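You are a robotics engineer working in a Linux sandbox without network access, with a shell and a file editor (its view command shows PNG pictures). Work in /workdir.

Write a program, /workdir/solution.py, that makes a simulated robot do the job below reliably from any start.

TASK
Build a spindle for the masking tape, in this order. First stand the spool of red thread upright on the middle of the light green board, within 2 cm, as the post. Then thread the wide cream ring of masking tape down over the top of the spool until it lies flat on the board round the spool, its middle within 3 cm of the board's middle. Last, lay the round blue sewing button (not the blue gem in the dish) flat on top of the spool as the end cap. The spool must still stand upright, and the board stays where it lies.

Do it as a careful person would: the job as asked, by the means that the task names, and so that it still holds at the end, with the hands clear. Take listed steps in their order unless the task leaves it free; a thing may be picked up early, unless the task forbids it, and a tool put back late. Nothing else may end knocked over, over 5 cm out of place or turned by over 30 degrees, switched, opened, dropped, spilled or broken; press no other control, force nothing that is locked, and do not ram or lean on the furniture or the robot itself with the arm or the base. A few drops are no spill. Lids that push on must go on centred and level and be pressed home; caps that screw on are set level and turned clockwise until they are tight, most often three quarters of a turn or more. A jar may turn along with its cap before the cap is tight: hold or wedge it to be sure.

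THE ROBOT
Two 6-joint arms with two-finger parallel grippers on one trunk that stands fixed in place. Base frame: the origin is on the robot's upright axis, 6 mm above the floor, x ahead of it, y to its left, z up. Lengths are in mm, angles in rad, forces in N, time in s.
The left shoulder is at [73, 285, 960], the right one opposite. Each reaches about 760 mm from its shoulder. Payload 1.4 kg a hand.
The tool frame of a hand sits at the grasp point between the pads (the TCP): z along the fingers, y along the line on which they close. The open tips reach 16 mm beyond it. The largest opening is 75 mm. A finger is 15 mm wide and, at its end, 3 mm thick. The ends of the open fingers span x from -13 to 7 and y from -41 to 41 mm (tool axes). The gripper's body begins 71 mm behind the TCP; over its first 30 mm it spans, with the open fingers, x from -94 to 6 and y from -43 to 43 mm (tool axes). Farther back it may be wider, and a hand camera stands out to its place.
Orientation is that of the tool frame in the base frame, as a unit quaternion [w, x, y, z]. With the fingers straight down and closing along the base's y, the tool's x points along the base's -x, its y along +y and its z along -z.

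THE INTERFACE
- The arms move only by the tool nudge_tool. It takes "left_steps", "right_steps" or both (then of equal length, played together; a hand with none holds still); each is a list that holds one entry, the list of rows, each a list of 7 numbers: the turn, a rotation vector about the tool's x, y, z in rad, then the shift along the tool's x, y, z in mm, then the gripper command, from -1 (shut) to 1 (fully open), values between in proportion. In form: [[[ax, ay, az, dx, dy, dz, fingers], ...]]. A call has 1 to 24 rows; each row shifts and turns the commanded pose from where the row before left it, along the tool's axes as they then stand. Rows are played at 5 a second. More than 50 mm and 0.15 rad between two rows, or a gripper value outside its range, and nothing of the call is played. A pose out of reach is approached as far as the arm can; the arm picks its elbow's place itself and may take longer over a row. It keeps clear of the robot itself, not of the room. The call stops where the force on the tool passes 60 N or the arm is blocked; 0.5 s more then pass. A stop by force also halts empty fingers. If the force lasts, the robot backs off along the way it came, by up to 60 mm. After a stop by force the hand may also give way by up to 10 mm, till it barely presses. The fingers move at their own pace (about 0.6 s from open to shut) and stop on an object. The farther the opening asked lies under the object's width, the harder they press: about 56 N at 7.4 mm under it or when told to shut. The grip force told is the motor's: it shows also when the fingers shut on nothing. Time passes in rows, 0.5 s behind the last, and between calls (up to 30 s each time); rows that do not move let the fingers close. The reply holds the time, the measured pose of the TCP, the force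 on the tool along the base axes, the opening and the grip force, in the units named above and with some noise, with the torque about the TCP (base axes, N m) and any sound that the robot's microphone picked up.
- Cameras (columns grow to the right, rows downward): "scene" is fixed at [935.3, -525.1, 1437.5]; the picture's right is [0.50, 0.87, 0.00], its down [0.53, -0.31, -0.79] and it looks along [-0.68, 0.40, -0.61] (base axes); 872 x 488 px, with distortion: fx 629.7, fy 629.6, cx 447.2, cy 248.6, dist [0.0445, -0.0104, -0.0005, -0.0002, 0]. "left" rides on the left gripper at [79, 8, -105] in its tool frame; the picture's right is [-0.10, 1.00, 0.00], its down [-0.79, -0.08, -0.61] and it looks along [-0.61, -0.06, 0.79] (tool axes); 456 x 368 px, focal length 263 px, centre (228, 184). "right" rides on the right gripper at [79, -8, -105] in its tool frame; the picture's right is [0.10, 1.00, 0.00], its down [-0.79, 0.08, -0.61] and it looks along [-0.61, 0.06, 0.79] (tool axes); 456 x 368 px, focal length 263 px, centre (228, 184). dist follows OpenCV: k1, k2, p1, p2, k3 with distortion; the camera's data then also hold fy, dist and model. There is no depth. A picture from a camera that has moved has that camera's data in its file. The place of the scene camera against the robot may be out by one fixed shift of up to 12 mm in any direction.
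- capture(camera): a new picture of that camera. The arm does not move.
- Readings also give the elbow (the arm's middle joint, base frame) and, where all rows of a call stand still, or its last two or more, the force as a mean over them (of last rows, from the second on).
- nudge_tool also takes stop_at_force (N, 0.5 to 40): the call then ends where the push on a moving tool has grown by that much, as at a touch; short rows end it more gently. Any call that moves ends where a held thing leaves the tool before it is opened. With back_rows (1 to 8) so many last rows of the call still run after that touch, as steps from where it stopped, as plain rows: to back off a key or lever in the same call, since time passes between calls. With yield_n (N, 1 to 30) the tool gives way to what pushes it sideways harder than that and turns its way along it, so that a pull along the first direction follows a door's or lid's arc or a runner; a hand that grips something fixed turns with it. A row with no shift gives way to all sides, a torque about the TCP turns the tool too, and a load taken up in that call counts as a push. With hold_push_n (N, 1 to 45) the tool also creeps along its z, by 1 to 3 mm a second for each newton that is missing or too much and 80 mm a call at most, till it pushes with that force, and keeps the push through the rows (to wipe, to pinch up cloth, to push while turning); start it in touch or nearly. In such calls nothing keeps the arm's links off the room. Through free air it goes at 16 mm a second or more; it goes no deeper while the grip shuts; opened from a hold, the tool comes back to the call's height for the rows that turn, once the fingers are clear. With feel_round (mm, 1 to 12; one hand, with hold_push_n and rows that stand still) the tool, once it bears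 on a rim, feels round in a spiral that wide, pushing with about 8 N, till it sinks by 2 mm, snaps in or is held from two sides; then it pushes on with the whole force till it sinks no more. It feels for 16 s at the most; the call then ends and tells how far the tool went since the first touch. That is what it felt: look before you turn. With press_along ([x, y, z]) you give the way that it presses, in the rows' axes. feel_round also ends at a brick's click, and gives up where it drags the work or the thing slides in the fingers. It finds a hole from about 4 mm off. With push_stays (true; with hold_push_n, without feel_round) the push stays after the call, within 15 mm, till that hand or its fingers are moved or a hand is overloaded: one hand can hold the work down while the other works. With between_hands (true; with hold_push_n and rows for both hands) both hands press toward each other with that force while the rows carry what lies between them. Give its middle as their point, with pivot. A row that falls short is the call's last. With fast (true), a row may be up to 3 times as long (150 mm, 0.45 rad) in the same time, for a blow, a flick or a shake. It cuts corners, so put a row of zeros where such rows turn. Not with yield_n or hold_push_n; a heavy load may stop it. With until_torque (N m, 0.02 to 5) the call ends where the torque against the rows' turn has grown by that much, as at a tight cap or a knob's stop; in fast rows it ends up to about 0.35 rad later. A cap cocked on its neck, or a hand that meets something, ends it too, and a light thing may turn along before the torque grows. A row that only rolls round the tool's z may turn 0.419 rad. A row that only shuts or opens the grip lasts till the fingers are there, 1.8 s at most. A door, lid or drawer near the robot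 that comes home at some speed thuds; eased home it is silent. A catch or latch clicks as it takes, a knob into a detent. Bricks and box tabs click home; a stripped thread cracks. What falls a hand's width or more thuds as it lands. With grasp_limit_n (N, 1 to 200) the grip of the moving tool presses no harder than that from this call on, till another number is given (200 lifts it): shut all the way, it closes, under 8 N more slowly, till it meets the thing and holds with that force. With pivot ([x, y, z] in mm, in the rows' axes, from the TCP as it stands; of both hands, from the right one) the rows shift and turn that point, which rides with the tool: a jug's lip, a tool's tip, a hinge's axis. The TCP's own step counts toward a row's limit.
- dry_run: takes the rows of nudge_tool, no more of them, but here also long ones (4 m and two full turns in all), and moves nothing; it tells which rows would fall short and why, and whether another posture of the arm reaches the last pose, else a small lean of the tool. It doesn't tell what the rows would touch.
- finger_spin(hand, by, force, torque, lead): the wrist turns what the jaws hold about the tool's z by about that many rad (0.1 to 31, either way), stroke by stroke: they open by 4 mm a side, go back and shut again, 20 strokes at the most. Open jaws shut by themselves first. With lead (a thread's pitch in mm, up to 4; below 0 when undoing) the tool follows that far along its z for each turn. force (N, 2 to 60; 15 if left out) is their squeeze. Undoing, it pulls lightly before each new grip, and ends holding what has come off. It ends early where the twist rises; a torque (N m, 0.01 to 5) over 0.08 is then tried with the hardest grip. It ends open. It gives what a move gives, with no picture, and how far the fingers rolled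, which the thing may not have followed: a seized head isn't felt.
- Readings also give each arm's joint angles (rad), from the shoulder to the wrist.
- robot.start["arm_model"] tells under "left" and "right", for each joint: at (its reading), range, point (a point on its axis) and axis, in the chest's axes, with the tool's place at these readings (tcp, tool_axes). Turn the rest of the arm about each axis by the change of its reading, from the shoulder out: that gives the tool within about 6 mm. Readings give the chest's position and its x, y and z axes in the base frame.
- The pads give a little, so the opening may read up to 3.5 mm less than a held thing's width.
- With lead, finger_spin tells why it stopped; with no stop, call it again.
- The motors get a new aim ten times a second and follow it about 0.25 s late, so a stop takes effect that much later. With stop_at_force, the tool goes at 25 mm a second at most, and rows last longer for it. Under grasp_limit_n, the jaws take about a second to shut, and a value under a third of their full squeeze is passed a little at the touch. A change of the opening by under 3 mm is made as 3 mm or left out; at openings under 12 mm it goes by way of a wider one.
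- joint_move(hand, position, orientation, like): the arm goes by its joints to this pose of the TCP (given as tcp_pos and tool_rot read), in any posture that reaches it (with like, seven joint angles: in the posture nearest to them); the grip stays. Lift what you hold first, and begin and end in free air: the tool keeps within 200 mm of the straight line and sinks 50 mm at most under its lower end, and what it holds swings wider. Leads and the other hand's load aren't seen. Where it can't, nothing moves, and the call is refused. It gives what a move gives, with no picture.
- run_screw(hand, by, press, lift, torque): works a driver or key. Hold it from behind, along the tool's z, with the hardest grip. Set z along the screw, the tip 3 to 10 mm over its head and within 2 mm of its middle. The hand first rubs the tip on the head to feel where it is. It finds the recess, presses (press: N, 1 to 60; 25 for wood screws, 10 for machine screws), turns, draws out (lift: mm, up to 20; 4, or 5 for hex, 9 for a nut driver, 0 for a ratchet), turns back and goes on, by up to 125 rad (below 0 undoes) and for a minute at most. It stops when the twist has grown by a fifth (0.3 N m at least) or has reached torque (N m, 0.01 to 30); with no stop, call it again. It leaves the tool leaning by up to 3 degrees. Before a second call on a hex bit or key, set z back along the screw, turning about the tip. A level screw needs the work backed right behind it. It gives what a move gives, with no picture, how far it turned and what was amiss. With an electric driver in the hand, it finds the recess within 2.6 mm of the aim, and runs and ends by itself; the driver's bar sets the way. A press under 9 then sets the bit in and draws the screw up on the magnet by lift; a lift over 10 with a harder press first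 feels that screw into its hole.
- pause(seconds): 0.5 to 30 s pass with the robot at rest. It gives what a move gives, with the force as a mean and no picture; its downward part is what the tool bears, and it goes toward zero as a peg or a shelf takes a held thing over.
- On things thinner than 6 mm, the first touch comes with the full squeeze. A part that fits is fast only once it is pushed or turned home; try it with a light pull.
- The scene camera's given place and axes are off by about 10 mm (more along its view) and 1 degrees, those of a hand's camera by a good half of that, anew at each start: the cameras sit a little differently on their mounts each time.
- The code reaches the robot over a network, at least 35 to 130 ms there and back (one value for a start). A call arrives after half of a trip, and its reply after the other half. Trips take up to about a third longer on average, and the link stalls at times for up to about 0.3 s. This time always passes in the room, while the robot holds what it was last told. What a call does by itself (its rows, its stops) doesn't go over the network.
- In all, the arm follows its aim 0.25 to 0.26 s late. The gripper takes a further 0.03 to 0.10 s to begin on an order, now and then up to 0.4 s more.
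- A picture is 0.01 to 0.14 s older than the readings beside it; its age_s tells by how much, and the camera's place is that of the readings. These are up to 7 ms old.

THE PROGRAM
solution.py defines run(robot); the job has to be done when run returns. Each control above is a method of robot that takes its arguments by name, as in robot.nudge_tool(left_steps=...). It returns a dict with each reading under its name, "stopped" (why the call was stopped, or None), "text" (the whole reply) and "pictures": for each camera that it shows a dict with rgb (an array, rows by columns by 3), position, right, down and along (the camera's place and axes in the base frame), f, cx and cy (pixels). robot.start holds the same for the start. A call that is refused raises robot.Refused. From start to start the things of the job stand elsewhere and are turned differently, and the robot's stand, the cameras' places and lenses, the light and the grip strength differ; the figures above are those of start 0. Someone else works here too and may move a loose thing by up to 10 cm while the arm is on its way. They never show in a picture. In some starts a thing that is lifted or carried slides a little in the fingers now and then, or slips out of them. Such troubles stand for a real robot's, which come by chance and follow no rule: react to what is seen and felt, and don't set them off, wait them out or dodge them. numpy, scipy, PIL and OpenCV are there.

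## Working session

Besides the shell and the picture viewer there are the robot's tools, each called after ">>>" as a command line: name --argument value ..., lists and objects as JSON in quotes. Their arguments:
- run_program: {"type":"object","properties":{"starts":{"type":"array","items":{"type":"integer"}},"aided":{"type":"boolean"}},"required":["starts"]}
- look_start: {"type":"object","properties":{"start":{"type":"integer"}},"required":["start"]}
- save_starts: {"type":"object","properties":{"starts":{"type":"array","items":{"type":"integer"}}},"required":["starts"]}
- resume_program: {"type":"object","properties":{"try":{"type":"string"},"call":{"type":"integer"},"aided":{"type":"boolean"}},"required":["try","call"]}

Start 0 reads:
t: 0.0
left_tcp_pos: [272.3, -0.9, 975.0]
left_tool_rot: [0.0, 0.002, 1.0, -0.005]
left_force: [0.3, -0.1, 0.2]
left_moment: [0.02, -0.03, -0.03]
left_grip_width: 74.9
left_finger_force: 0.1
left_joint angles: [0.862, 0.48, 0.0, 1.246, 1.407, 1.564, 0.86]
left_elbow: [152.1, 192.1, 1194.0]
right_tcp_pos: [201.3, -520.3, 972.8]
right_tool_rot: [-0.002, 0.002, 1.0, -0.006]
right_force: [0.2, 0.5, 0.0]
right_moment: [-0.02, 0.03, -0.01]
right_grip_width: 74.9
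right_finger_force: 0.1
right_joint angles: [-0.864, 0.054, 0.0, 1.798, 1.283, 1.583, -0.862]
right_elbow: [82.0, -326.0, 1224.1]
chest position: [0.1, -0.1, 960.1]
chest axes: [[1.0, -0.0001, 0.0], [0.0001, 1.0, 0.0], [0.0, 0.0, 1.0]]
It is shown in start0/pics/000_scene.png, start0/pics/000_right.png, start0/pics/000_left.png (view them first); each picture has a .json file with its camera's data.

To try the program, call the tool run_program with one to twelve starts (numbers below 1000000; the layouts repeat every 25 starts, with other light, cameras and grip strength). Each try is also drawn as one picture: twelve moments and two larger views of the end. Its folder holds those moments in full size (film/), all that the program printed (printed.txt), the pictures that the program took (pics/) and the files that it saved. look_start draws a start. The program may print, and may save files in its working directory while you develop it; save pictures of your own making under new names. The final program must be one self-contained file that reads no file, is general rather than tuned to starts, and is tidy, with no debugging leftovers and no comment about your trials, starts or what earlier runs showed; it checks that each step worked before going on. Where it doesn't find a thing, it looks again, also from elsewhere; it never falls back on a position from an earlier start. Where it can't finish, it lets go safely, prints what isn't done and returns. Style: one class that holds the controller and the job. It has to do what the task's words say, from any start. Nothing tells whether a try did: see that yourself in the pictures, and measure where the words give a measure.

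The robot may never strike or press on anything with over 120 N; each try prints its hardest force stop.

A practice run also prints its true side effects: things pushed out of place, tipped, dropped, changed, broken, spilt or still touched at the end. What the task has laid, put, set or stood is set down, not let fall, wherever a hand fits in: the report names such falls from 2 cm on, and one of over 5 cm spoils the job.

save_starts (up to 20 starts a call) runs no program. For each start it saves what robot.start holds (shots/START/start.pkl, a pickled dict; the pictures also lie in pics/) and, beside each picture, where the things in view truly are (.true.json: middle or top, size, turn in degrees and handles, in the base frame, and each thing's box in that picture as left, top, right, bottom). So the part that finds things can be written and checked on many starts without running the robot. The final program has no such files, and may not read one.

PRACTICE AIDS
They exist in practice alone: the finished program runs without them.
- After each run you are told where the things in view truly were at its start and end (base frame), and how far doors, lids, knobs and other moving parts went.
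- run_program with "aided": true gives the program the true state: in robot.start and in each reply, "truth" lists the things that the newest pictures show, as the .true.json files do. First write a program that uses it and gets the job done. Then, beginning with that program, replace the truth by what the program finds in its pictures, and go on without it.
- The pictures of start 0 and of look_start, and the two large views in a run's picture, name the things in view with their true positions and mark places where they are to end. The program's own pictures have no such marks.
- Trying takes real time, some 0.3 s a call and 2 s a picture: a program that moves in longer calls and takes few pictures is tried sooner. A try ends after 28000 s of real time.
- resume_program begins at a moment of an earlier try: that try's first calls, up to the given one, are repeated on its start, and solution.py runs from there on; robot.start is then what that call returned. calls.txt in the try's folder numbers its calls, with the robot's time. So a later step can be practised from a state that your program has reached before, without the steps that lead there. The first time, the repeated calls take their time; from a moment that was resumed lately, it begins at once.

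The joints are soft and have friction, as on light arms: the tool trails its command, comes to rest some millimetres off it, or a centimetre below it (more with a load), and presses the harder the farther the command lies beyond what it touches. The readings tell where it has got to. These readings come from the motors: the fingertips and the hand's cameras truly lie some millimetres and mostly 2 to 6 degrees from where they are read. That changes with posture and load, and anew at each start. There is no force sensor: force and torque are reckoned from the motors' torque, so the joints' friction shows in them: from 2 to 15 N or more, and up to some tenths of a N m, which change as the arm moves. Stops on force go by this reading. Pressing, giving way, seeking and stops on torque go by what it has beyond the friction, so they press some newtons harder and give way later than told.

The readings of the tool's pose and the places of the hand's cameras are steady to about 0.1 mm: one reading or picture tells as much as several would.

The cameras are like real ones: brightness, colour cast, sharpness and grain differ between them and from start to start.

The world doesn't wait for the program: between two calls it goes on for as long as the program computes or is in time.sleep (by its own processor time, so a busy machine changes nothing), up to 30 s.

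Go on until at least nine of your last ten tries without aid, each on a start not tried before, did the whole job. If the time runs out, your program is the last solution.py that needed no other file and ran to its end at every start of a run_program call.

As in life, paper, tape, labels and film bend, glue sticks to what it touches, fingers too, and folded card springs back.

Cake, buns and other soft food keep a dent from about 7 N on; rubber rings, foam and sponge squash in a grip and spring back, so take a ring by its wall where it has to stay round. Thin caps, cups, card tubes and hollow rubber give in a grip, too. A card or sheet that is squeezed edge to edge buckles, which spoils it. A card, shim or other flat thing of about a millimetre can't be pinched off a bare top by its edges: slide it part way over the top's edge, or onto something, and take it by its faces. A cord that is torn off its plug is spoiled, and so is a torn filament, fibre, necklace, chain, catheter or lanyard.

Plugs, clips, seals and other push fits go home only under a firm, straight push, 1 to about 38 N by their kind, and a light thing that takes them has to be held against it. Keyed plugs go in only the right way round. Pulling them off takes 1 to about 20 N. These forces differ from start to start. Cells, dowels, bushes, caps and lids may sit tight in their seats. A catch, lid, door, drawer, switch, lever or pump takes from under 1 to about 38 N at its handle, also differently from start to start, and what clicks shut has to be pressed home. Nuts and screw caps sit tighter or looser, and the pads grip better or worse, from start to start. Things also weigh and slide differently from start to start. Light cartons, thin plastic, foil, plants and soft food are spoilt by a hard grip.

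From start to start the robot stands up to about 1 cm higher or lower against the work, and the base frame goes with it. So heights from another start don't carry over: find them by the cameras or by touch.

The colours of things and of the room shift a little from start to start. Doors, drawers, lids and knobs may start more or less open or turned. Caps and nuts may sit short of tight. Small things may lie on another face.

```bash
cd /workdir; ls -laR . | head -50; cat start0/pics/*.json; nproc; free -g; python3 -V
```

```text
.:
total 16
drwxr-xr-x  4 agent agent 4096 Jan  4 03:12 .
drwxr-xr-x 22 root  root  4096 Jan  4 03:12 ..
drwxr-xr-x  2 agent agent 4096 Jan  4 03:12 pics
drwxr-xr-x  3 agent agent 4096 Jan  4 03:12 start0

./pics:
total 8
drwxr-xr-x 2 agent agent 4096 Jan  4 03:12 .
drwxr-xr-x 4 agent agent 4096 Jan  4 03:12 ..

./start0:
total 12
drwxr-xr-x 3 agent agent 4096 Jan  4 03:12 .
drwxr-xr-x 4 agent agent 4096 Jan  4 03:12 ..
drwxr-xr-x 2 agent agent 4096 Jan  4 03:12 pics

./start0/pics:
total 1020
drwxr-xr-x 2 agent agent   4096 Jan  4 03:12 .
drwxr-xr-x 3 agent agent   4096 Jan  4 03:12 ..
-rw-r--r-- 1 agent agent    195 Jan  1  1970 000_left.json
-rw-r--r-- 1 agent agent 248074 Jan  1  1970 000_left.png
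-rw-r--r-- 1 agent agent    197 Jan  1  1970 000_right.json
-rw-r--r-- 1 agent agent 236766 Jan  1  1970 000_right.png
-rw-r--r-- 1 agent agent    275 Jan  1  1970 000_scene.json
-rw-r--r-- 1 agent agent 532744 Jan  1  1970 000_scene.png
{"position": [192.9, 8.4, 1079.7], "right": [0.1009, 0.9948, -0.0097], "down": [0.7865, -0.0737, 0.6133], "along": [0.6094, -0.0695, -0.7899], "f": 262.7, "cx": 228.0, "cy": 184.0, "age_s": 0.05}{"position": [122.7, -527.0, 1077.7], "right": [-0.0942, 0.9955, -0.0114], "down": [0.7902, 0.0817, 0.6074], "along": [0.6056, 0.0482, -0.7943], "f": 262.7, "cx": 228.0, "cy": 184.0, "age_s": 0.05}{"position": [935.3, -525.1, 1437.5], "right": [0.5008, 0.8656, 0.0], "down": [0.5298, -0.3065, -0.7908], "along": [-0.6845, 0.396, -0.6121], "f": 629.7, "cx": 447.2, "cy": 248.6, "fy": 629.6, "dist": [0.0445, -0.0104, -0.0005, -0.0002, 0], "model": "radial", "age_s": 0.128}2
               total        used        free      shared  buff/cache   available
Mem:               3           0           3           0           0           3
Swap:              0           0           0
Python 3.13.15
```

View /workdir/start0/pics/000_scene.png

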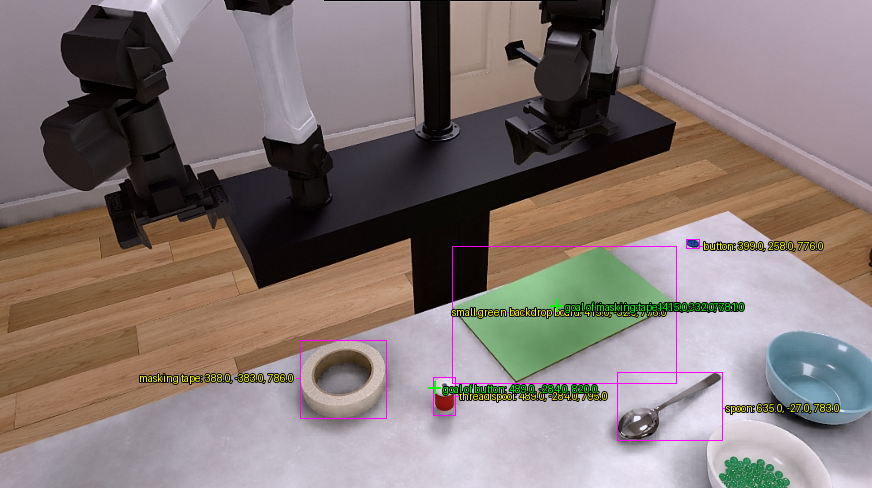

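View /workdir/start0/pics/000_right.png

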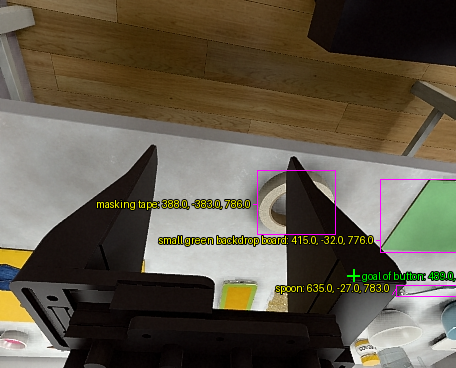

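View /workdir/start0/pics/000_left.png

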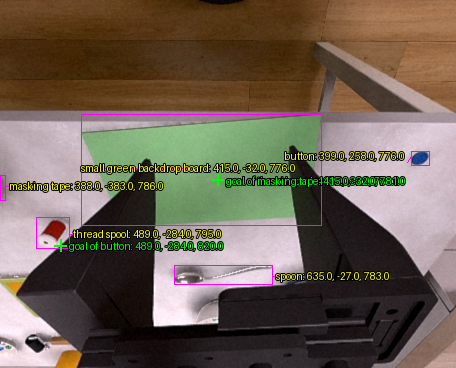

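>>> save_starts --starts '[0,1,2,3,4,5,6,7,8,9,10,11,12,13,14]'

```text
shots/0: start.pkl, pics/000_scene.true.json, pics/000_right.true.json, pics/000_left.true.json
shots/1: start.pkl, pics/000_scene.true.json, pics/000_right.true.json, pics/000_left.true.json
shots/2: start.pkl, pics/000_scene.true.json, pics/000_right.true.json, pics/000_left.true.json
shots/3: start.pkl, pics/000_scene.true.json, pics/000_right.true.json, pics/000_left.true.json
shots/4: start.pkl, pics/000_scene.true.json, pics/000_right.true.json, pics/000_left.true.json
shots/5: start.pkl, pics/000_scene.true.json, pics/000_right.true.json, pics/000_left.true.json
shots/6: start.pkl, pics/000_scene.true.json, pics/000_right.true.json, pics/000_left.true.json
shots/7: start.pkl, pics/000_scene.true.json, pics/000_right.true.json, pics/000_left.true.json
shots/8: start.pkl, pics/000_scene.true.json, pics/000_right.true.json, pics/000_left.true.json
shots/9: start.pkl, pics/000_scene.true.json, pics/000_right.true.json, pics/000_left.true.json
shots/10: start.pkl, pics/000_scene.true.json, pics/000_right.true.json, pics/000_left.true.json
shots/11: start.pkl, pics/000_scene.true.json, pics/000_right.true.json, pics/000_left.true.json
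shots/12: start.pkl, pics/000_scene.true.json, pics/000_right.true.json, pics/000_left.true.json
shots/13: start.pkl, pics/000_scene.true.json, pics/000_right.true.json, pics/000_left.true.json
shots/14: start.pkl, pics/000_scene.true.json, pics/000_right.true.json, pics/000_left.true.json
```

```bash
cd /workdir; ls -R shots/0; cat shots/0/pics/000_scene.true.json; echo; python3 -c "
import pickle,pprint
s=pickle.load(open('shots/0/start.pkl','rb'))
for k,v in s.items():
    if k=='pictures':
        for c,p in v.items(): print(c,{a:(b if a!='rgb' else b.shape) for a,b in p.items()})
    else: print(k,':'); pprint.pprint(v,width=200)
"; pip list 2>/dev/null
```

```text
shots/0:
pics
start.pkl

shots/0/pics:
000_left.json
000_left.png
000_left.true.json
000_right.json
000_right.png
000_right.true.json
000_scene.json
000_scene.png
000_scene.true.json
{"time_s": 0.0, "things": [{"name": "thread spool", "centre": [489.0, -284.0, 795.0], "size": [28.0, 28.0, 43.0], "yaw": -103.0, "tilt": 0, "foot_top_z": [774.0, 817.0], "box": [433, 377, 455, 415]}, {"name": "small green backdrop board", "centre": [415.0, -32.0, 776.0], "size": [300.0, 170.0, 4.0], "yaw": 91.0, "tilt": 0, "foot_top_z": [774.0, 778.0], "box": [452, 246, 676, 383]}, {"name": "masking tape", "centre": [388.0, -383.0, 786.0], "size": [112.0, 112.0, 25.0], "yaw": -162.0, "tilt": 0, "foot_top_z": [774.0, 799.0], "box": [300, 340, 386, 418]}, {"name": "button", "centre": [399.0, 258.0, 776.0], "size": [22.0, 21.0, 4.0], "yaw": -50.0, "tilt": 0, "foot_top_z": [774.0, 778.0], "box": [686, 239, 699, 248]}, {"name": "spoon", "centre": [635.0, -27.0, 783.0], "size": [189.0, 39.0, 18.0], "yaw": -86.0, "tilt": 0, "foot_top_z": [774.0, 792.0], "handles": [[633.0, -1.0, 782.0]], "box": [617, 372, 722, 440]}]}
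stopped :
None
text :
('t: 0.0\n'
 'left_tcp_pos: [272.3, -0.9, 975.0]\n'
 'left_tool_rot: [0.0, 0.002, 1.0, -0.005]\n'
 'left_force: [0.3, -0.1, 0.2]\n'
 'left_moment: [0.02, -0.03, -0.03]\n'
 'left_grip_width: 74.9\n'
 'left_finger_force: 0.1\n'
 'left_joint angles: [0.862, 0.48, 0.0, 1.246, 1.407, 1.564, 0.86]\n'
 'left_elbow: [152.1, 192.1, 1194.0]\n'
 'right_tcp_pos: [201.3, -520.3, 972.8]\n'
 'right_tool_rot: [-0.002, 0.002, 1.0, -0.006]\n'
 'right_force: [0.2, 0.5, 0.0]\n'
 'right_moment: [-0.02, 0.03, -0.01]\n'
 'right_grip_width: 74.9\n'
 'right_finger_force: 0.1\n'
 'right_joint angles: [-0.864, 0.054, 0.0, 1.798, 1.283, 1.583, -0.862]\n'
 'right_elbow: [82.0, -326.0, 1224.1]\n'
 'chest position: [0.1, -0.1, 960.1]\n'
 'chest axes: [[1.0, -0.0001, 0.0], [0.0001, 1.0, 0.0], [0.0, 0.0, 1.0]]')
t :
0.0
left_tcp_pos :
[272.3, -0.9, 975.0]
left_tool_rot :
[0.0, 0.002, 1.0, -0.005]
left_force :
[0.3, -0.1, 0.2]
left_moment :
[0.02, -0.03, -0.03]
left_grip_width :
74.9
left_finger_force :
0.1
left_joint angles :
[0.862, 0.48, 0.0, 1.246, 1.407, 1.564, 0.86]
left_elbow :
[152.1, 192.1, 1194.0]
right_tcp_pos :
[201.3, -520.3, 972.8]
right_tool_rot :
[-0.002, 0.002, 1.0, -0.006]
right_force :
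[0.2, 0.5, 0.0]
right_moment :
[-0.02, 0.03, -0.01]
right_grip_width :
74.9
right_finger_force :
0.1
right_joint angles :
[-0.864, 0.054, 0.0, 1.798, 1.283, 1.583, -0.862]
right_elbow :
[82.0, -326.0, 1224.1]
chest position :
[0.1, -0.1, 960.1]
chest axes :
[[1.0, -0.0001, 0.0], [0.0001, 1.0, 0.0], [0.0, 0.0, 1.0]]
scene {'position': array([ 935.3, -525.1, 1437.5]), 'right': array([0.5008, 0.8656, 0.    ]), 'down': array([ 0.5298, -0.3065, -0.7908]), 'along': array([-0.6845,  0.396 , -0.6121]), 'f': 629.7, 'cx': 447.2, 'cy': 248.6, 'fy': 629.6, 'dist': array([ 0.0445, -0.0104, -0.0005, -0.0002,  0.    ]), 'model': 'radial', 'age_s': 0.128, 'rgb': (488, 872, 3)}
right {'position': array([ 122.7, -527. , 1077.7]), 'right': array([-0.0942,  0.9955, -0.0114]), 'down': array([0.7902, 0.0817, 0.6074]), 'along': array([ 0.6056,  0.0482, -0.7943]), 'f': 262.7, 'cx': 228.0, 'cy': 184.0, 'age_s': 0.05, 'rgb': (368, 456, 3)}
left {'position': array([ 192.9,    8.4, 1079.7]), 'right': array([ 0.1009,  0.9948, -0.0097]), 'down': array([ 0.7865, -0.0737,  0.6133]), 'along': array([ 0.6094, -0.0695, -0.7899]), 'f': 262.7, 'cx': 228.0, 'cy': 184.0, 'age_s': 0.05, 'rgb': (368, 456, 3)}
arm_model :
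{'left': {'at': [0.86254, 0.48049, 0.0, 1.24634, 1.40639, 1.56469, 0.8601],
          'axis': [[0.0, 0.0, -1.0], [0.7595, 0.6505, 0.0], [0.0, 0.0, 0.0], [0.7595, 0.6505, 0.0], [0.7595, 0.6505, 0.0], [0.6504, -0.7595, 0.0084], [-0.0007, 0.0104, 0.9999]],
          'point': [[60.0, 300.0, -40.9], [73.0, 284.8, 0.0], [73.0, 284.8, 0.0], [152.4, 192.1, 234.1], [315.9, 1.2, 255.3], [342.0, -29.3, 181.6], [316.3, 0.4, 146.0]],
          'range': [[-2.58309, 3.01942], [-1.53589, 2.05949], [0.0, 0.0], [0.03491, 3.05433], [-1.53589, 1.53589], [0.03491, 3.10669], [-2.05949, 2.05949]],
          'slides': [False, False, False, False, False, False, False],
          'tcp': [272.4, -0.9, 15.0],
          'tool_axes': [[-1.0, 0.0025, -0.0008], [0.0026, 0.9999, -0.0104], [0.0007, -0.0104, -0.9999]]},
 'right': {'at': [-0.86411, 0.05445, 0.0, 1.79839, 1.28212, 1.58266, -0.86167],
           'axis': [[0.0, 0.0, 1.0], [0.7605, 0.6493, 0.0], [0.0, 0.0, 0.0], [0.7605, 0.6493, 0.0], [0.7605, 0.6493, 0.0], [-0.6493, 0.7605, -0.0068], [-0.0046, -0.0128, -0.9999]],
           'point': [[60.0, -300.0, -40.9], [73.0, -315.2, 0.0], [73.0, -315.2, 0.0], [82.3, -326.1, 263.6], [246.0, -517.8, 253.1], [271.9, -548.2, 179.3], [246.1, -518.6, 143.8]],
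           'range': [[-2.58309, 3.01942], [-1.53589, 2.05949], [0.0, 0.0], [0.03491, 3.05433], [-1.53589, 1.53589], [0.03491, 3.10669], [-2.05949, 2.05949]],
           'slides': [False, False, False, False, False, False, False],
           'tcp': [201.5, -520.2, 13.0],
           'tool_axes': [[-1.0, 0.0025, 0.0046], [0.0024, 0.9999, -0.0128], [-0.0046, -0.0128, -0.9999]]}}
```

```bash
cd /workdir; cat > summ.py <<'E'
import json,sys,pickle,glob
import numpy as np
from PIL import Image
for s in sorted(int(p.split('/')[1]) for p in glob.glob('shots/*')):
    d={}
    for c in ['scene','left','right']:
        for t in json.load(open(f'shots/{s}/pics/000_{c}.true.json'))['things']:
            d.setdefault(t['name'],(t,[]))[1].append(c[0])
    st=pickle.load(open(f'shots/{s}/start.pkl','rb'))
    print(s,st['left_tcp_pos'],st['right_tcp_pos'],st['pictures']['scene']['position'],st['chest position'])
    for n,(t,c) in d.items(): print('    ',n,t['centre'],t['size'],t['yaw'],t['tilt'],t['foot_top_z'],c)
E
python3 summ.py
python3 -c "
from PIL import Image
for k,r in enumerate([range(0,6),range(6,12),range(12,15)]):
    W=Image.new('RGB',(872*2,488*3))
    for i,s in enumerate(r): W.paste(Image.open(f'shots/{s}/pics/000_scene.png'),(872*(i%2),488*(i//2)))
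    W.save(f'/tmp/m{k}.png')
"
```

```text
0 [272.3, -0.9, 975.0] [201.3, -520.3, 972.8] [ 935.3 -525.1 1437.5] [0.1, -0.1, 960.1]
     thread spool [489.0, -284.0, 795.0] [28.0, 28.0, 43.0] -103.0 0 [774.0, 817.0] ['s', 'l', 'r']
     small green backdrop board [415.0, -32.0, 776.0] [300.0, 170.0, 4.0] 91.0 0 [774.0, 778.0] ['s', 'l', 'r']
     masking tape [388.0, -383.0, 786.0] [112.0, 112.0, 25.0] -162.0 0 [774.0, 799.0] ['s', 'l', 'r']
     button [399.0, 258.0, 776.0] [22.0, 21.0, 4.0] -50.0 0 [774.0, 778.0] ['s', 'l', 'r']
     spoon [635.0, -27.0, 783.0] [189.0, 39.0, 18.0] -86.0 0 [774.0, 792.0] ['s', 'l', 'r']
1 [272.7, 23.2, 977.1] [209.3, -514.0, 975.4] [ 857.   441.  1489.8] [0.0, 0.1, 960.0]
     thread spool [601.0, -379.0, 798.0] [28.0, 28.0, 43.0] -166.0 0 [777.0, 820.0] ['s', 'l', 'r']
     small green backdrop board [491.0, -23.0, 779.0] [300.0, 170.0, 4.0] -93.0 0 [777.0, 781.0] ['s', 'l', 'r']
     masking tape [435.0, -271.0, 789.0] [112.0, 112.0, 25.0] -38.0 0 [777.0, 802.0] ['s', 'l', 'r']
     button [531.0, 270.0, 778.0] [22.0, 21.0, 4.0] -13.0 0 [777.0, 780.0] ['s', 'l', 'r']
2 [272.9, 24.9, 976.6] [338.8, -275.4, 996.3] [ 870.1  255.9 1580.3] [-0.1, 0.0, 960.0]
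     thread spool [616.0, -294.0, 798.0] [28.0, 28.0, 43.0] -37.0 0 [777.0, 820.0] ['s', 'l', 'r']
     small green backdrop board [474.0, -9.0, 779.0] [300.0, 170.0, 4.0] 82.0 0 [777.0, 781.0] ['s', 'l', 'r']
     masking tape [445.0, -300.0, 789.0] [112.0, 112.0, 25.0] 155.0 0 [777.0, 802.0] ['s', 'l', 'r']
     button [445.0, 248.0, 778.0] [22.0, 21.0, 4.0] 151.0 0 [777.0, 780.0] ['s', 'l', 'r']
     spoon [618.0, -87.0, 785.0] [189.0, 39.0, 18.0] -87.0 0 [777.0, 794.0] ['s', 'l', 'r']
3 [316.5, 103.0, 982.4] [330.1, -215.0, 981.6] [1041.6 -681.1 1776.6] [-0.1, -0.0, 960.0]
     thread spool [669.0, -220.0, 804.0] [28.0, 28.0, 43.0] 30.0 0 [782.0, 825.0] ['s', 'l', 'r']
     small green backdrop board [582.0, 36.0, 784.0] [300.0, 170.0, 4.0] -121.0 0 [782.0, 786.0] ['s', 'l', 'r']
     masking tape [551.0, -293.0, 795.0] [112.0, 112.0, 25.0] 41.0 0 [782.0, 807.0] ['s', 'l', 'r']
     button [517.0, 297.0, 784.0] [22.0, 21.0, 4.0] 70.0 0 [782.0, 786.0] ['s', 'l', 'r']
4 [308.3, 124.1, 970.9] [315.9, -111.4, 970.6] [ 862.8 -341.8 1668.2] [0.2, 0.1, 960.0]
     thread spool [705.0, -81.0, 792.0] [28.0, 28.0, 43.0] 138.0 0 [771.0, 814.0] ['s', 'l', 'r']
     small green backdrop board [450.0, 51.0, 773.0] [300.0, 170.0, 4.0] 125.0 0 [771.0, 775.0] ['s', 'l', 'r']
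     masking tape [529.0, -316.0, 783.0] [112.0, 112.0, 25.0] 89.0 0 [771.0, 796.0] ['s', 'l', 'r']
     button [384.0, 384.0, 773.0] [22.0, 21.0, 4.0] 158.0 0 [771.0, 774.0] ['s', 'l', 'r']
     spoon [658.0, 70.0, 780.0] [189.0, 39.0, 18.0] -76.0 0 [771.0, 788.0] ['s', 'l', 'r']
     soaking bowl [705.0, 246.0, 800.0] [132.0, 129.0, 59.0] -84.0 0 [771.0, 830.0] ['s', 'l', 'r']
5 [272.3, 14.4, 978.8] [274.7, -281.2, 978.4] [ 978.  -421.2 1556. ] [0.1, 0.0, 960.0]
     thread spool [606.0, -303.0, 801.0] [28.0, 28.0, 43.0] 48.0 0 [780.0, 823.0] ['s', 'l', 'r']
     small green backdrop board [442.0, -9.0, 782.0] [300.0, 170.0, 4.0] 105.0 0 [780.0, 784.0] ['s', 'l', 'r']
     masking tape [442.0, -426.0, 792.0] [112.0, 112.0, 25.0] 150.0 0 [780.0, 805.0] ['s', 'l', 'r']
     button [337.0, 279.0, 782.0] [22.0, 21.0, 4.0] -80.0 0 [780.0, 783.0] ['s', 'l', 'r']
     spoon [662.0, -19.0, 789.0] [189.0, 39.0, 18.0] -80.0 0 [780.0, 798.0] ['s', 'l', 'r']
6 [261.1, 75.8, 982.3] [249.2, -480.2, 980.3] [ 650.5 -737.  1549.8] [0.1, 0.1, 959.9]
     thread spool [722.0, -231.0, 804.0] [28.0, 28.0, 43.0] 46.0 0 [783.0, 826.0] ['s', 'l', 'r']
     small green backdrop board [597.0, 115.0, 785.0] [300.0, 170.0, 4.0] -105.0 0 [783.0, 787.0] ['s', 'l', 'r']
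     masking tape [601.0, -281.0, 795.0] [112.0, 112.0, 25.0] -166.0 0 [783.0, 808.0] ['s', 'l', 'r']
     button [618.0, 353.0, 785.0] [22.0, 21.0, 4.0] -150.0 0 [783.0, 786.0] ['s', 'l', 'r']
7 [268.1, 57.1, 979.3] [213.6, -508.7, 1029.5] [ 237.8 -669.2 1617.4] [-0.0, -0.0, 960.0]
     thread spool [632.0, -377.0, 806.0] [28.0, 28.0, 43.0] -156.0 0 [785.0, 828.0] ['s', 'l', 'r']
     small green backdrop board [557.0, -24.0, 787.0] [300.0, 170.0, 4.0] -96.0 0 [785.0, 789.0] ['s', 'l', 'r']
     masking tape [503.0, -264.0, 797.0] [112.0, 112.0, 25.0] -1.0 0 [785.0, 810.0] ['s', 'l', 'r']
     button [573.0, 251.0, 787.0] [22.0, 21.0, 4.0] -108.0 0 [785.0, 788.0] ['s', 'l', 'r']
8 [270.9, 38.2, 973.7] [329.8, -216.2, 973.4] [1011.7 -384.  1472.4] [0.0, 0.1, 959.9]
     thread spool [618.0, -230.0, 795.0] [28.0, 28.0, 43.0] -49.0 0 [774.0, 817.0] ['s', 'l', 'r']
     small green backdrop board [514.0, -8.0, 776.0] [300.0, 170.0, 4.0] 94.0 0 [774.0, 778.0] ['s', 'l', 'r']
     masking tape [542.0, -402.0, 786.0] [112.0, 112.0, 25.0] 58.0 0 [774.0, 799.0] ['s', 'l', 'r']
     button [403.0, 117.0, 776.0] [22.0, 21.0, 4.0] -114.0 0 [774.0, 777.0] ['s', 'l', 'r']
     spoon [696.0, -51.0, 783.0] [189.0, 39.0, 18.0] -86.0 0 [774.0, 791.0] ['s', 'l', 'r']
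9 [269.1, 49.9, 981.6] [279.7, -180.9, 1033.5] [ 617.9 -610.9 1521.3] [-0.1, 0.1, 960.1]
     thread spool [653.0, -268.0, 803.0] [28.0, 28.0, 43.0] 5.0 0 [782.0, 825.0] ['s', 'l', 'r']
     small green backdrop board [567.0, 23.0, 784.0] [300.0, 170.0, 4.0] -107.0 0 [782.0, 786.0] ['s', 'l', 'r']
     masking tape [517.0, -294.0, 794.0] [112.0, 112.0, 25.0] -69.0 0 [782.0, 807.0] ['s', 'l', 'r']
     button [674.0, 244.0, 783.0] [22.0, 21.0, 4.0] 136.0 0 [782.0, 785.0] ['s', 'l', 'r']
10 [265.1, 60.3, 1017.0] [329.8, -213.8, 970.5] [ 467.5  577.6 1439.5] [-0.1, 0.0, 960.1]
     thread spool [520.0, -152.0, 793.0] [28.0, 28.0, 43.0] -61.0 0 [771.0, 814.0] ['s', 'l', 'r']
     small green backdrop board [460.0, 37.0, 773.0] [300.0, 170.0, 4.0] -92.0 0 [771.0, 775.0] ['s', 'l', 'r']
     masking tape [481.0, -266.0, 784.0] [112.0, 112.0, 25.0] 103.0 0 [771.0, 796.0] ['s', 'l', 'r']
     button [466.0, 239.0, 773.0] [22.0, 21.0, 4.0] 18.0 0 [771.0, 775.0] ['s', 'l', 'r']
     spoon [625.0, 31.0, 780.0] [189.0, 39.0, 18.0] -84.0 0 [771.0, 789.0] ['s', 'l', 'r']
11 [310.7, 120.7, 976.6] [299.1, -148.8, 977.3] [1005.6 -122.4 1522.1] [-0.1, -0.1, 960.0]
     thread spool [583.0, -101.0, 799.0] [28.0, 28.0, 43.0] -8.0 0 [778.0, 821.0] ['s', 'l', 'r']
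     small green backdrop board [468.0, 46.0, 780.0] [300.0, 170.0, 4.0] -89.0 0 [778.0, 782.0] ['s', 'l', 'r']
     masking tape [537.0, -315.0, 790.0] [112.0, 112.0, 25.0] 2.0 0 [778.0, 803.0] ['s', 'l', 'r']
     button [409.0, 305.0, 780.0] [22.0, 21.0, 4.0] -12.0 0 [778.0, 781.0] ['s', 'l', 'r']
     spoon [633.0, 49.0, 787.0] [189.0, 39.0, 18.0] -81.0 0 [778.0, 796.0] ['s', 'l', 'r']
     soaking bowl [695.0, 220.0, 807.0] [132.0, 129.0, 59.0] -89.0 0 [778.0, 837.0] ['s', 'l', 'r']
12 [265.2, 67.5, 989.2] [224.4, -500.1, 987.6] [ 905.5 -458.4 1614. ] [-0.0, -0.2, 959.9]
     thread spool [640.0, -211.0, 811.0] [28.0, 28.0, 43.0] 103.0 0 [790.0, 833.0] ['s', 'l', 'r']
     small green backdrop board [460.0, -8.0, 792.0] [300.0, 170.0, 4.0] -102.0 0 [790.0, 794.0] ['s', 'l', 'r']
     masking tape [519.0, -430.0, 802.0] [112.0, 112.0, 25.0] -89.0 0 [790.0, 815.0] ['s', 'l', 'r']
     button [490.0, 278.0, 792.0] [22.0, 21.0, 4.0] 118.0 0 [790.0, 793.0] ['s', 'l', 'r']
13 [267.9, 54.0, 978.2] [295.9, -154.0, 977.6] [ 687.9  389.8 1622.3] [0.0, -0.1, 959.9]
     thread spool [571.0, -194.0, 800.0] [28.0, 28.0, 43.0] -131.0 0 [778.0, 821.0] ['s', 'l', 'r']
     small green backdrop board [431.0, 89.0, 780.0] [300.0, 170.0, 4.0] 105.0 0 [778.0, 782.0] ['s', 'l', 'r']
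     masking tape [425.0, -274.0, 791.0] [112.0, 112.0, 25.0] -123.0 0 [778.0, 803.0] ['s', 'l', 'r']
     button [353.0, 316.0, 780.0] [22.0, 21.0, 4.0] 46.0 0 [778.0, 782.0] ['s', 'l', 'r']
     spoon [616.0, 52.0, 787.0] [189.0, 39.0, 18.0] -80.0 0 [778.0, 796.0] ['s', 'l', 'r']
14 [315.2, 111.1, 987.5] [244.5, -482.4, 985.7] [ 440.5 -812.1 1442.2] [0.0, 0.0, 959.9]
     thread spool [717.0, -208.0, 809.0] [28.0, 28.0, 43.0] 16.0 0 [788.0, 831.0] ['s', 'l', 'r']
     small green backdrop board [551.0, 56.0, 790.0] [300.0, 170.0, 4.0] 101.0 0 [788.0, 792.0] ['s', 'l', 'r']
     masking tape [551.0, -229.0, 800.0] [112.0, 112.0, 25.0] -108.0 0 [788.0, 813.0] ['s', 'l', 'r']
     button [496.0, 271.0, 790.0] [22.0, 21.0, 4.0] 17.0 0 [788.0, 791.0] ['s', 'l', 'r']
```

View /tmp/m0.png

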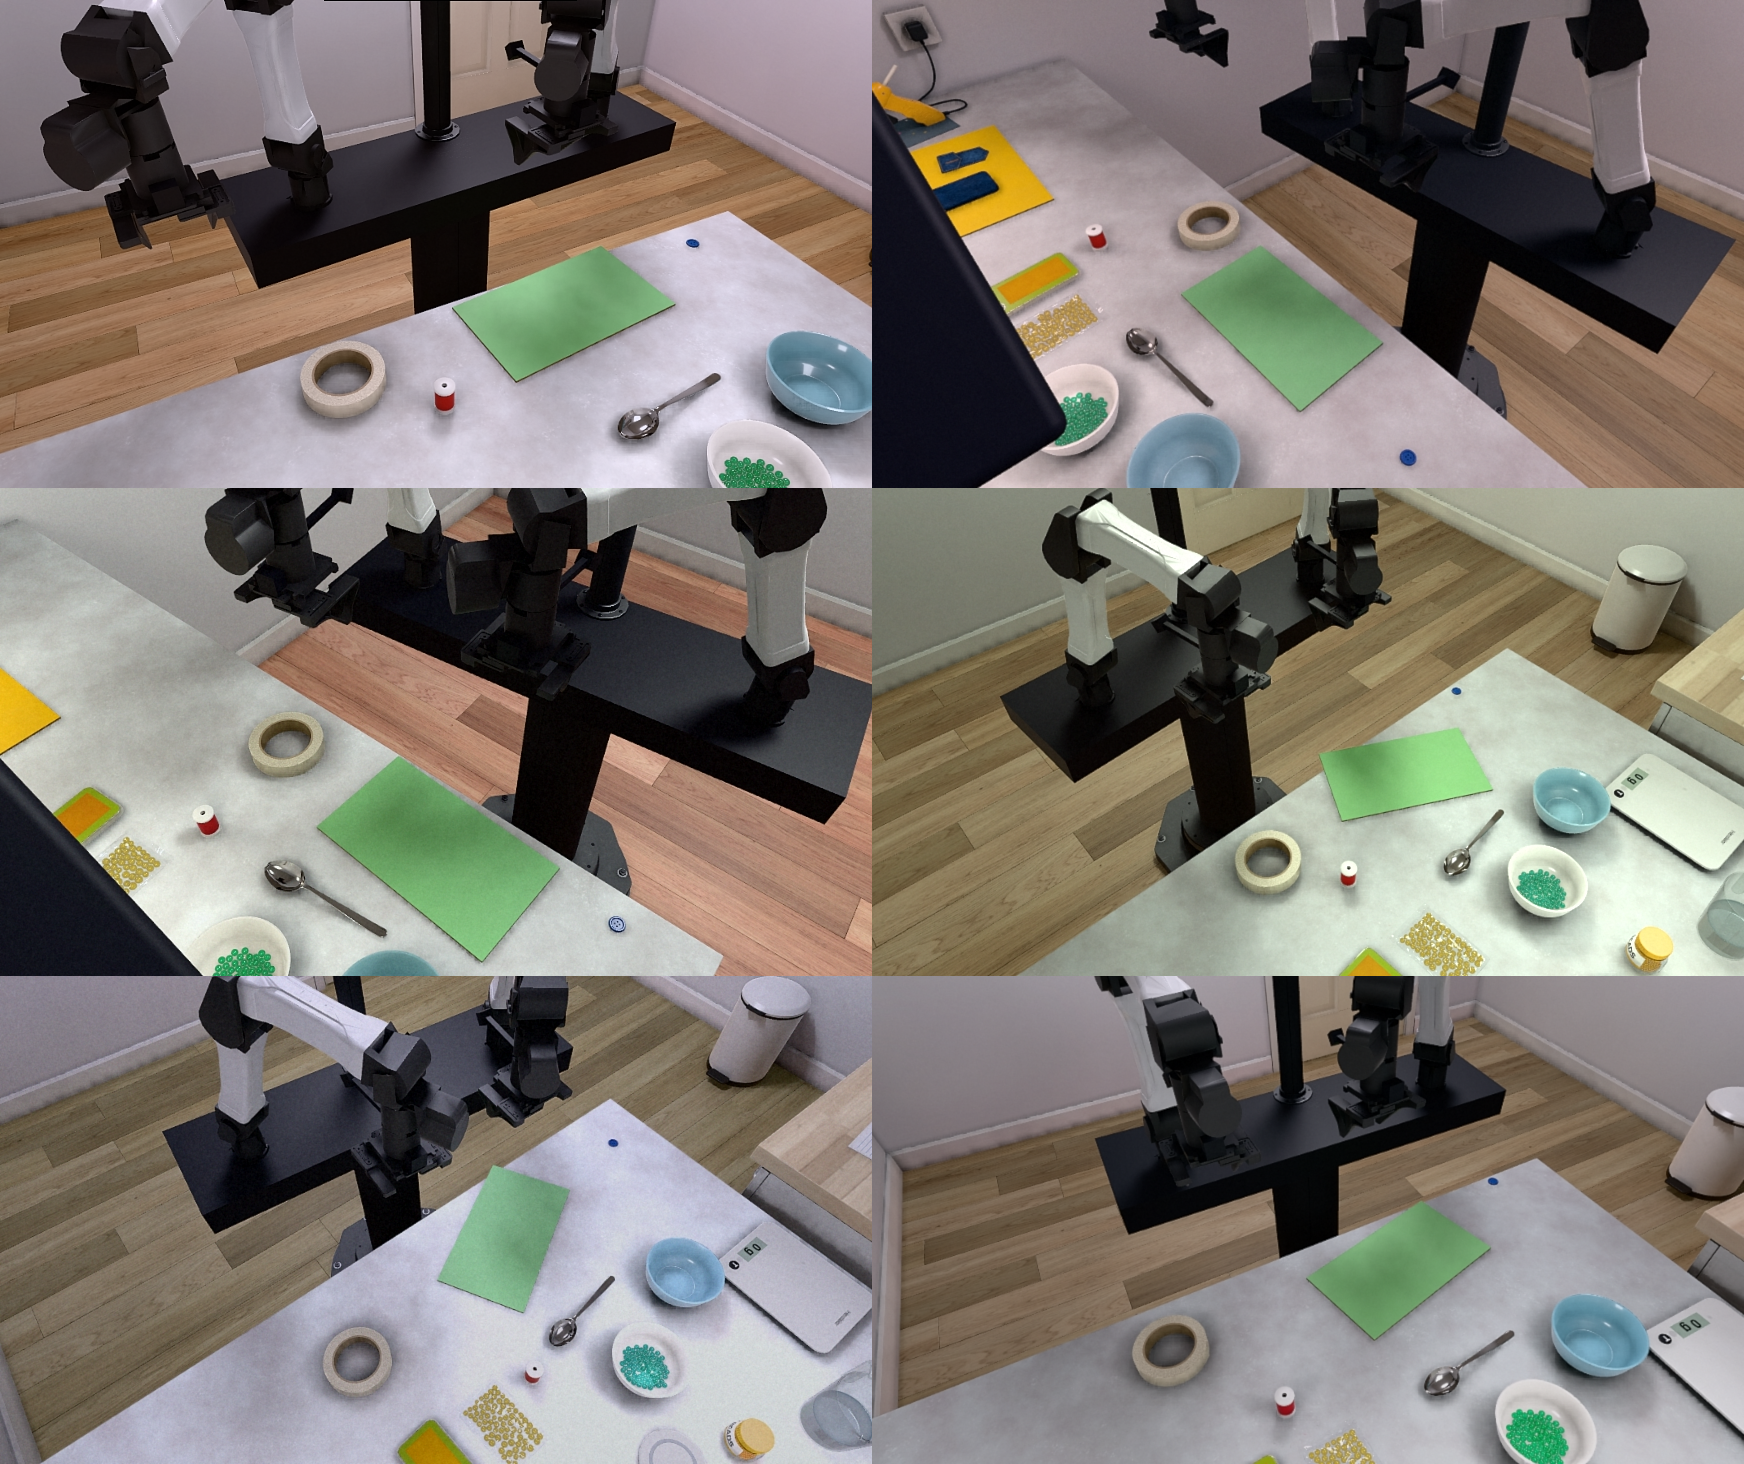

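View /tmp/m1.png

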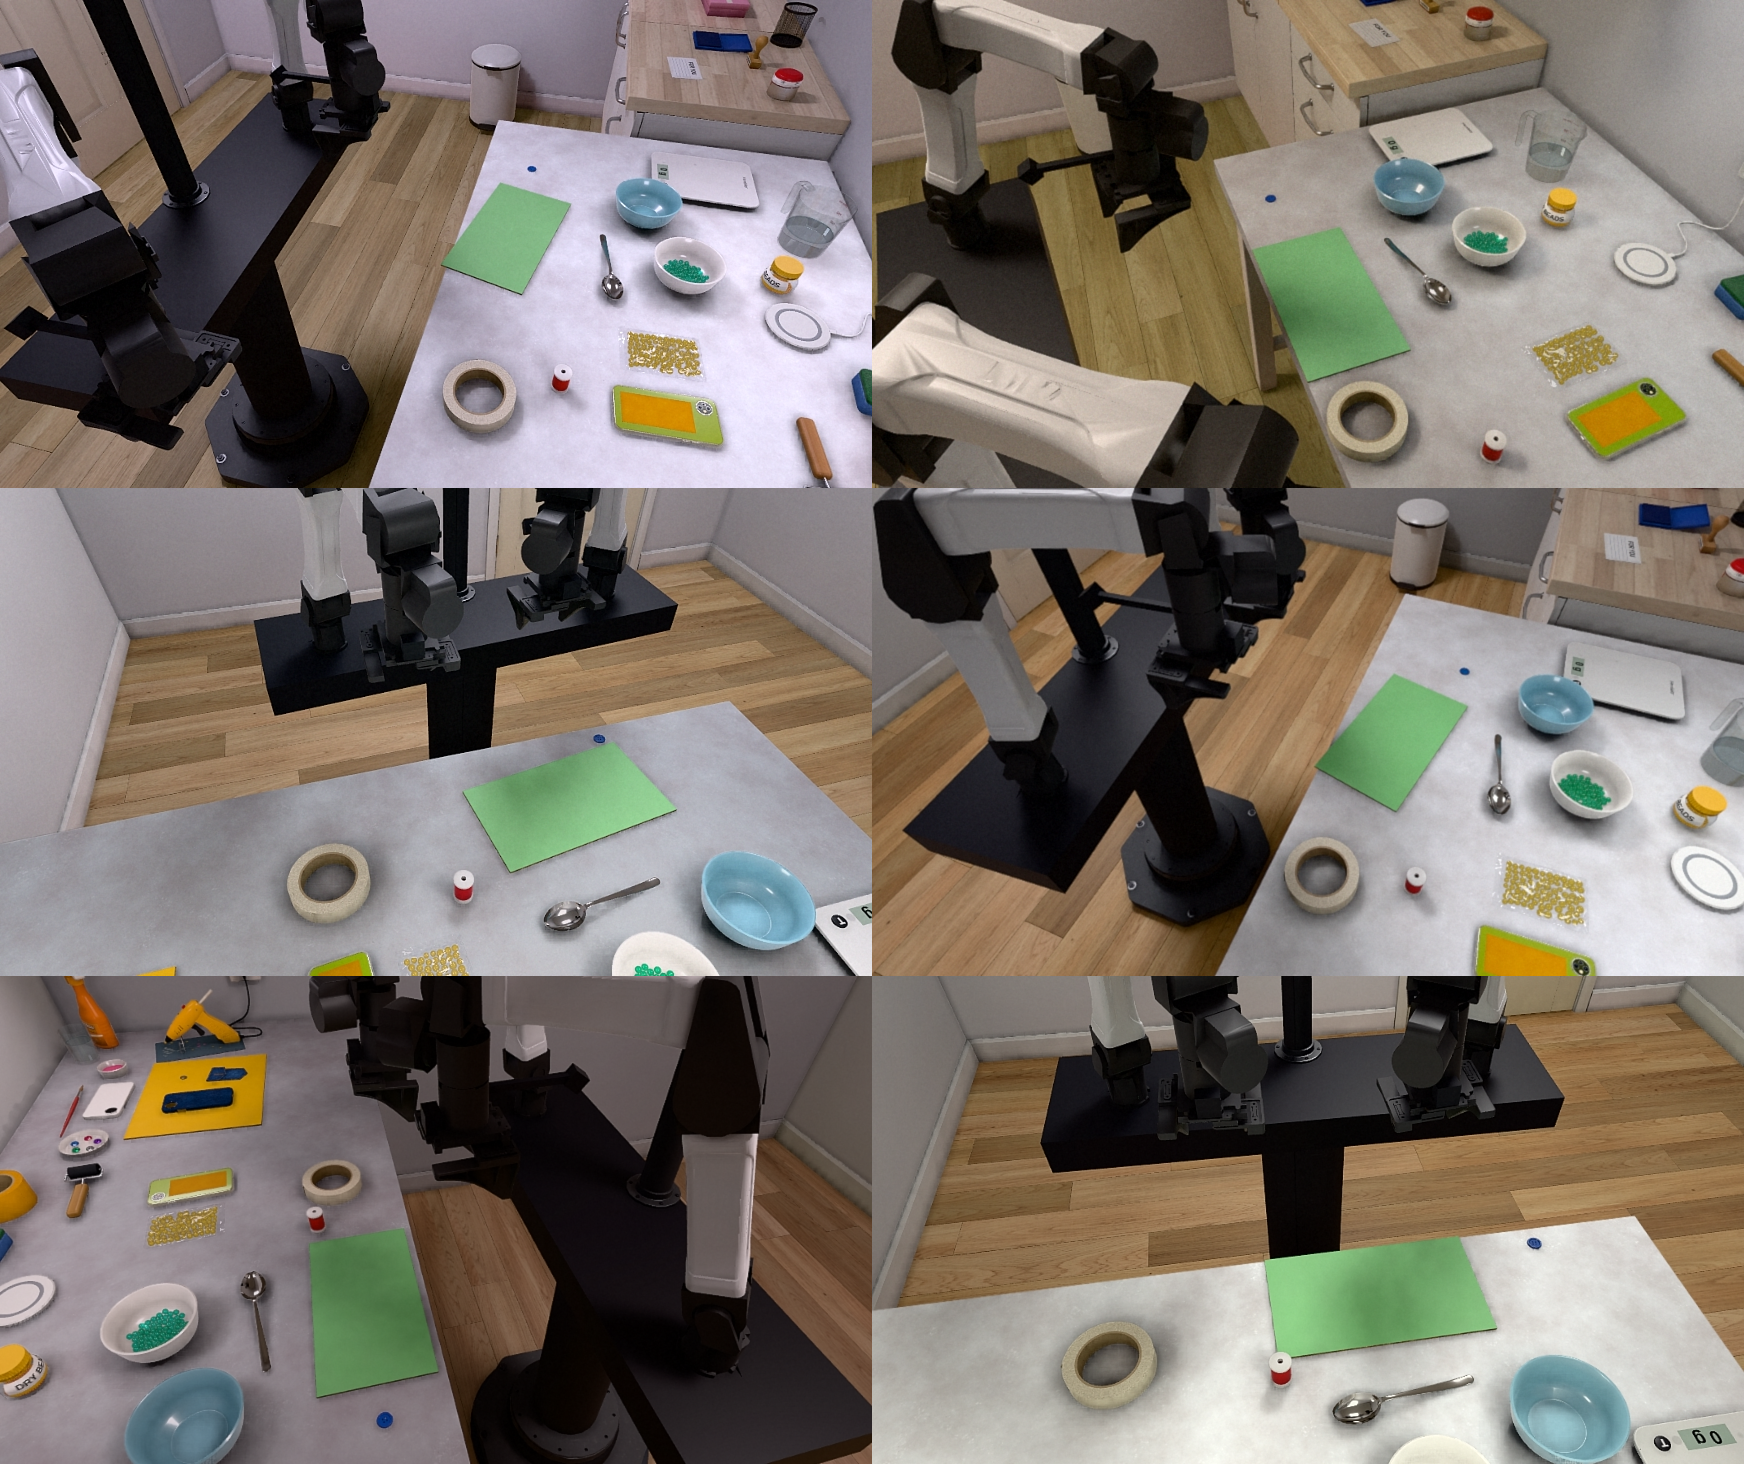

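```bash
mkdir -p /workdir/dev; cd /workdir; cat > dev/base.py <<'E'
import numpy as np, pickle, time
from scipy.spatial.transform import Rotation as Rot
DOWN=np.diag([-1.,1.,-1.])
def qR(q): return Rot.from_quat([q[1],q[2],q[3],q[0]]).as_matrix()
def ori(yaw=0,pitch=0,roll=0):
    return Rot.from_euler('z',yaw,degrees=True).as_matrix()@Rot.from_euler('y',-pitch,degrees=True).as_matrix()@Rot.from_euler('x',roll,degrees=True).as_matrix()@DOWN
class B:
    def __init__(s,robot):
        s.r=robot; s.last=robot.start; s.log=[('start',None,robot.start)]
        s.cmd={h:[np.array(robot.start[h+'_tcp_pos'],float),qR(robot.start[h+'_tool_rot'])] for h in('left','right')}
        s.g={'left':1.,'right':1.}
    def pose(s,h): return np.array(s.last[h+'_tcp_pos'],float),qR(s.last[h+'_tool_rot'])
    def go(s,h,p,R=None,g=None,step=30,hold=1,**kw):
        p0,R0=s.cmd[h]; p=np.array(p,float); R=R0 if R is None else R
        if g is not None: s.g[h]=g
        rv=Rot.from_matrix(R0.T@R).as_rotvec()
        n=int(max(1,np.ceil(np.linalg.norm(p-p0)/step),np.ceil(np.linalg.norm(rv)/0.12)))
        rows=[];Rc=R0
        for i in range(n):
            rows.append([*(rv/n),*(Rc.T@(p-p0)/n),s.g[h]]); Rc=Rc@Rot.from_rotvec(rv/n).as_matrix()
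        rows+=[[0,0,0,0,0,0,s.g[h]]]*hold
        rows=[[float(v) for v in r] for r in rows]
        for i in range(0,len(rows),24):
            s.last=s.r.nudge_tool(**{h+'_steps':[rows[i:i+24]]},**kw)
        s.cmd[h]=[p,R]
        s.log.append(('go',(h,p,R),s.last))
        pm,Rm=s.pose(h)
        print(h,'cmd',p.round(1),'err',(pm-p).round(1),np.degrees(Rot.from_matrix(Rm@R.T).as_rotvec()).round(1),'F',s.last[h+'_force'],'w',s.last[h+'_grip_width'],s.last['stopped'],list(s.last.get('pictures',{})),s.last['t'])
        return s.last
    def cap(s,c,tag=''):
        r=s.r.capture(camera=c); s.log.append(('cap',(c,tag),r)); return r
    def save(s): pickle.dump(s.log,open('log.pkl','wb'))
E
cat dev/base.py > solution.py; cat >> solution.py <<'E'
def run(robot):
    b=B(robot)
    T={t['name']:t for t in robot.start['truth']}
    print(robot.start['truth'])
    c=np.array(T['small green backdrop board']['centre'])
    r=b.go('left',c+[-40,0,200],ori()); print(r['text']); print(r.keys())
    r=b.cap('left'); print(r['text']); print(r.keys())
    for d,o in [([0,0,200],ori()),([40,0,200],ori()),([0,0,200],ori()),([0,60,200],ori()),([0,0,200],ori()),([0,-60,200],ori()),([0,0,200],ori()),([0,0,150],ori()),([0,0,200],ori()),([0,0,250],ori()),([0,0,200],ori()),
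               ([0,0,200],ori(30)),([0,0,200],ori(-30)),([0,0,200],ori(-60)),([0,0,200],ori(0,-15)),([-40,0,200],ori(0,15)),([0,-40,200],ori(0,0,15)),([0,40,200],ori(0,0,-15))]:
        b.go('left',c+d,o); b.cap('left')
    b.go('left',[300,300,980],ori())
    for d,o in [([0,0,200],ori()),([40,0,200],ori()),([0,0,200],ori()),([0,60,200],ori()),([0,0,200],ori()),([0,-60,200],ori()),([0,0,200],ori()),([0,0,150],ori()),([0,0,200],ori()),([0,0,250],ori()),([0,0,200],ori()),
               ([0,0,200],ori(30)),([0,0,200],ori(-30)),([0,0,200],ori(60)),([0,0,200],ori(0,-15)),([-40,0,200],ori(0,15)),([0,-40,200],ori(0,0,15)),([0,40,200],ori(0,0,-15))]:
        b.go('right',c+d,o); b.cap('right')
    b.save()
E
```

```text
(no output)
```

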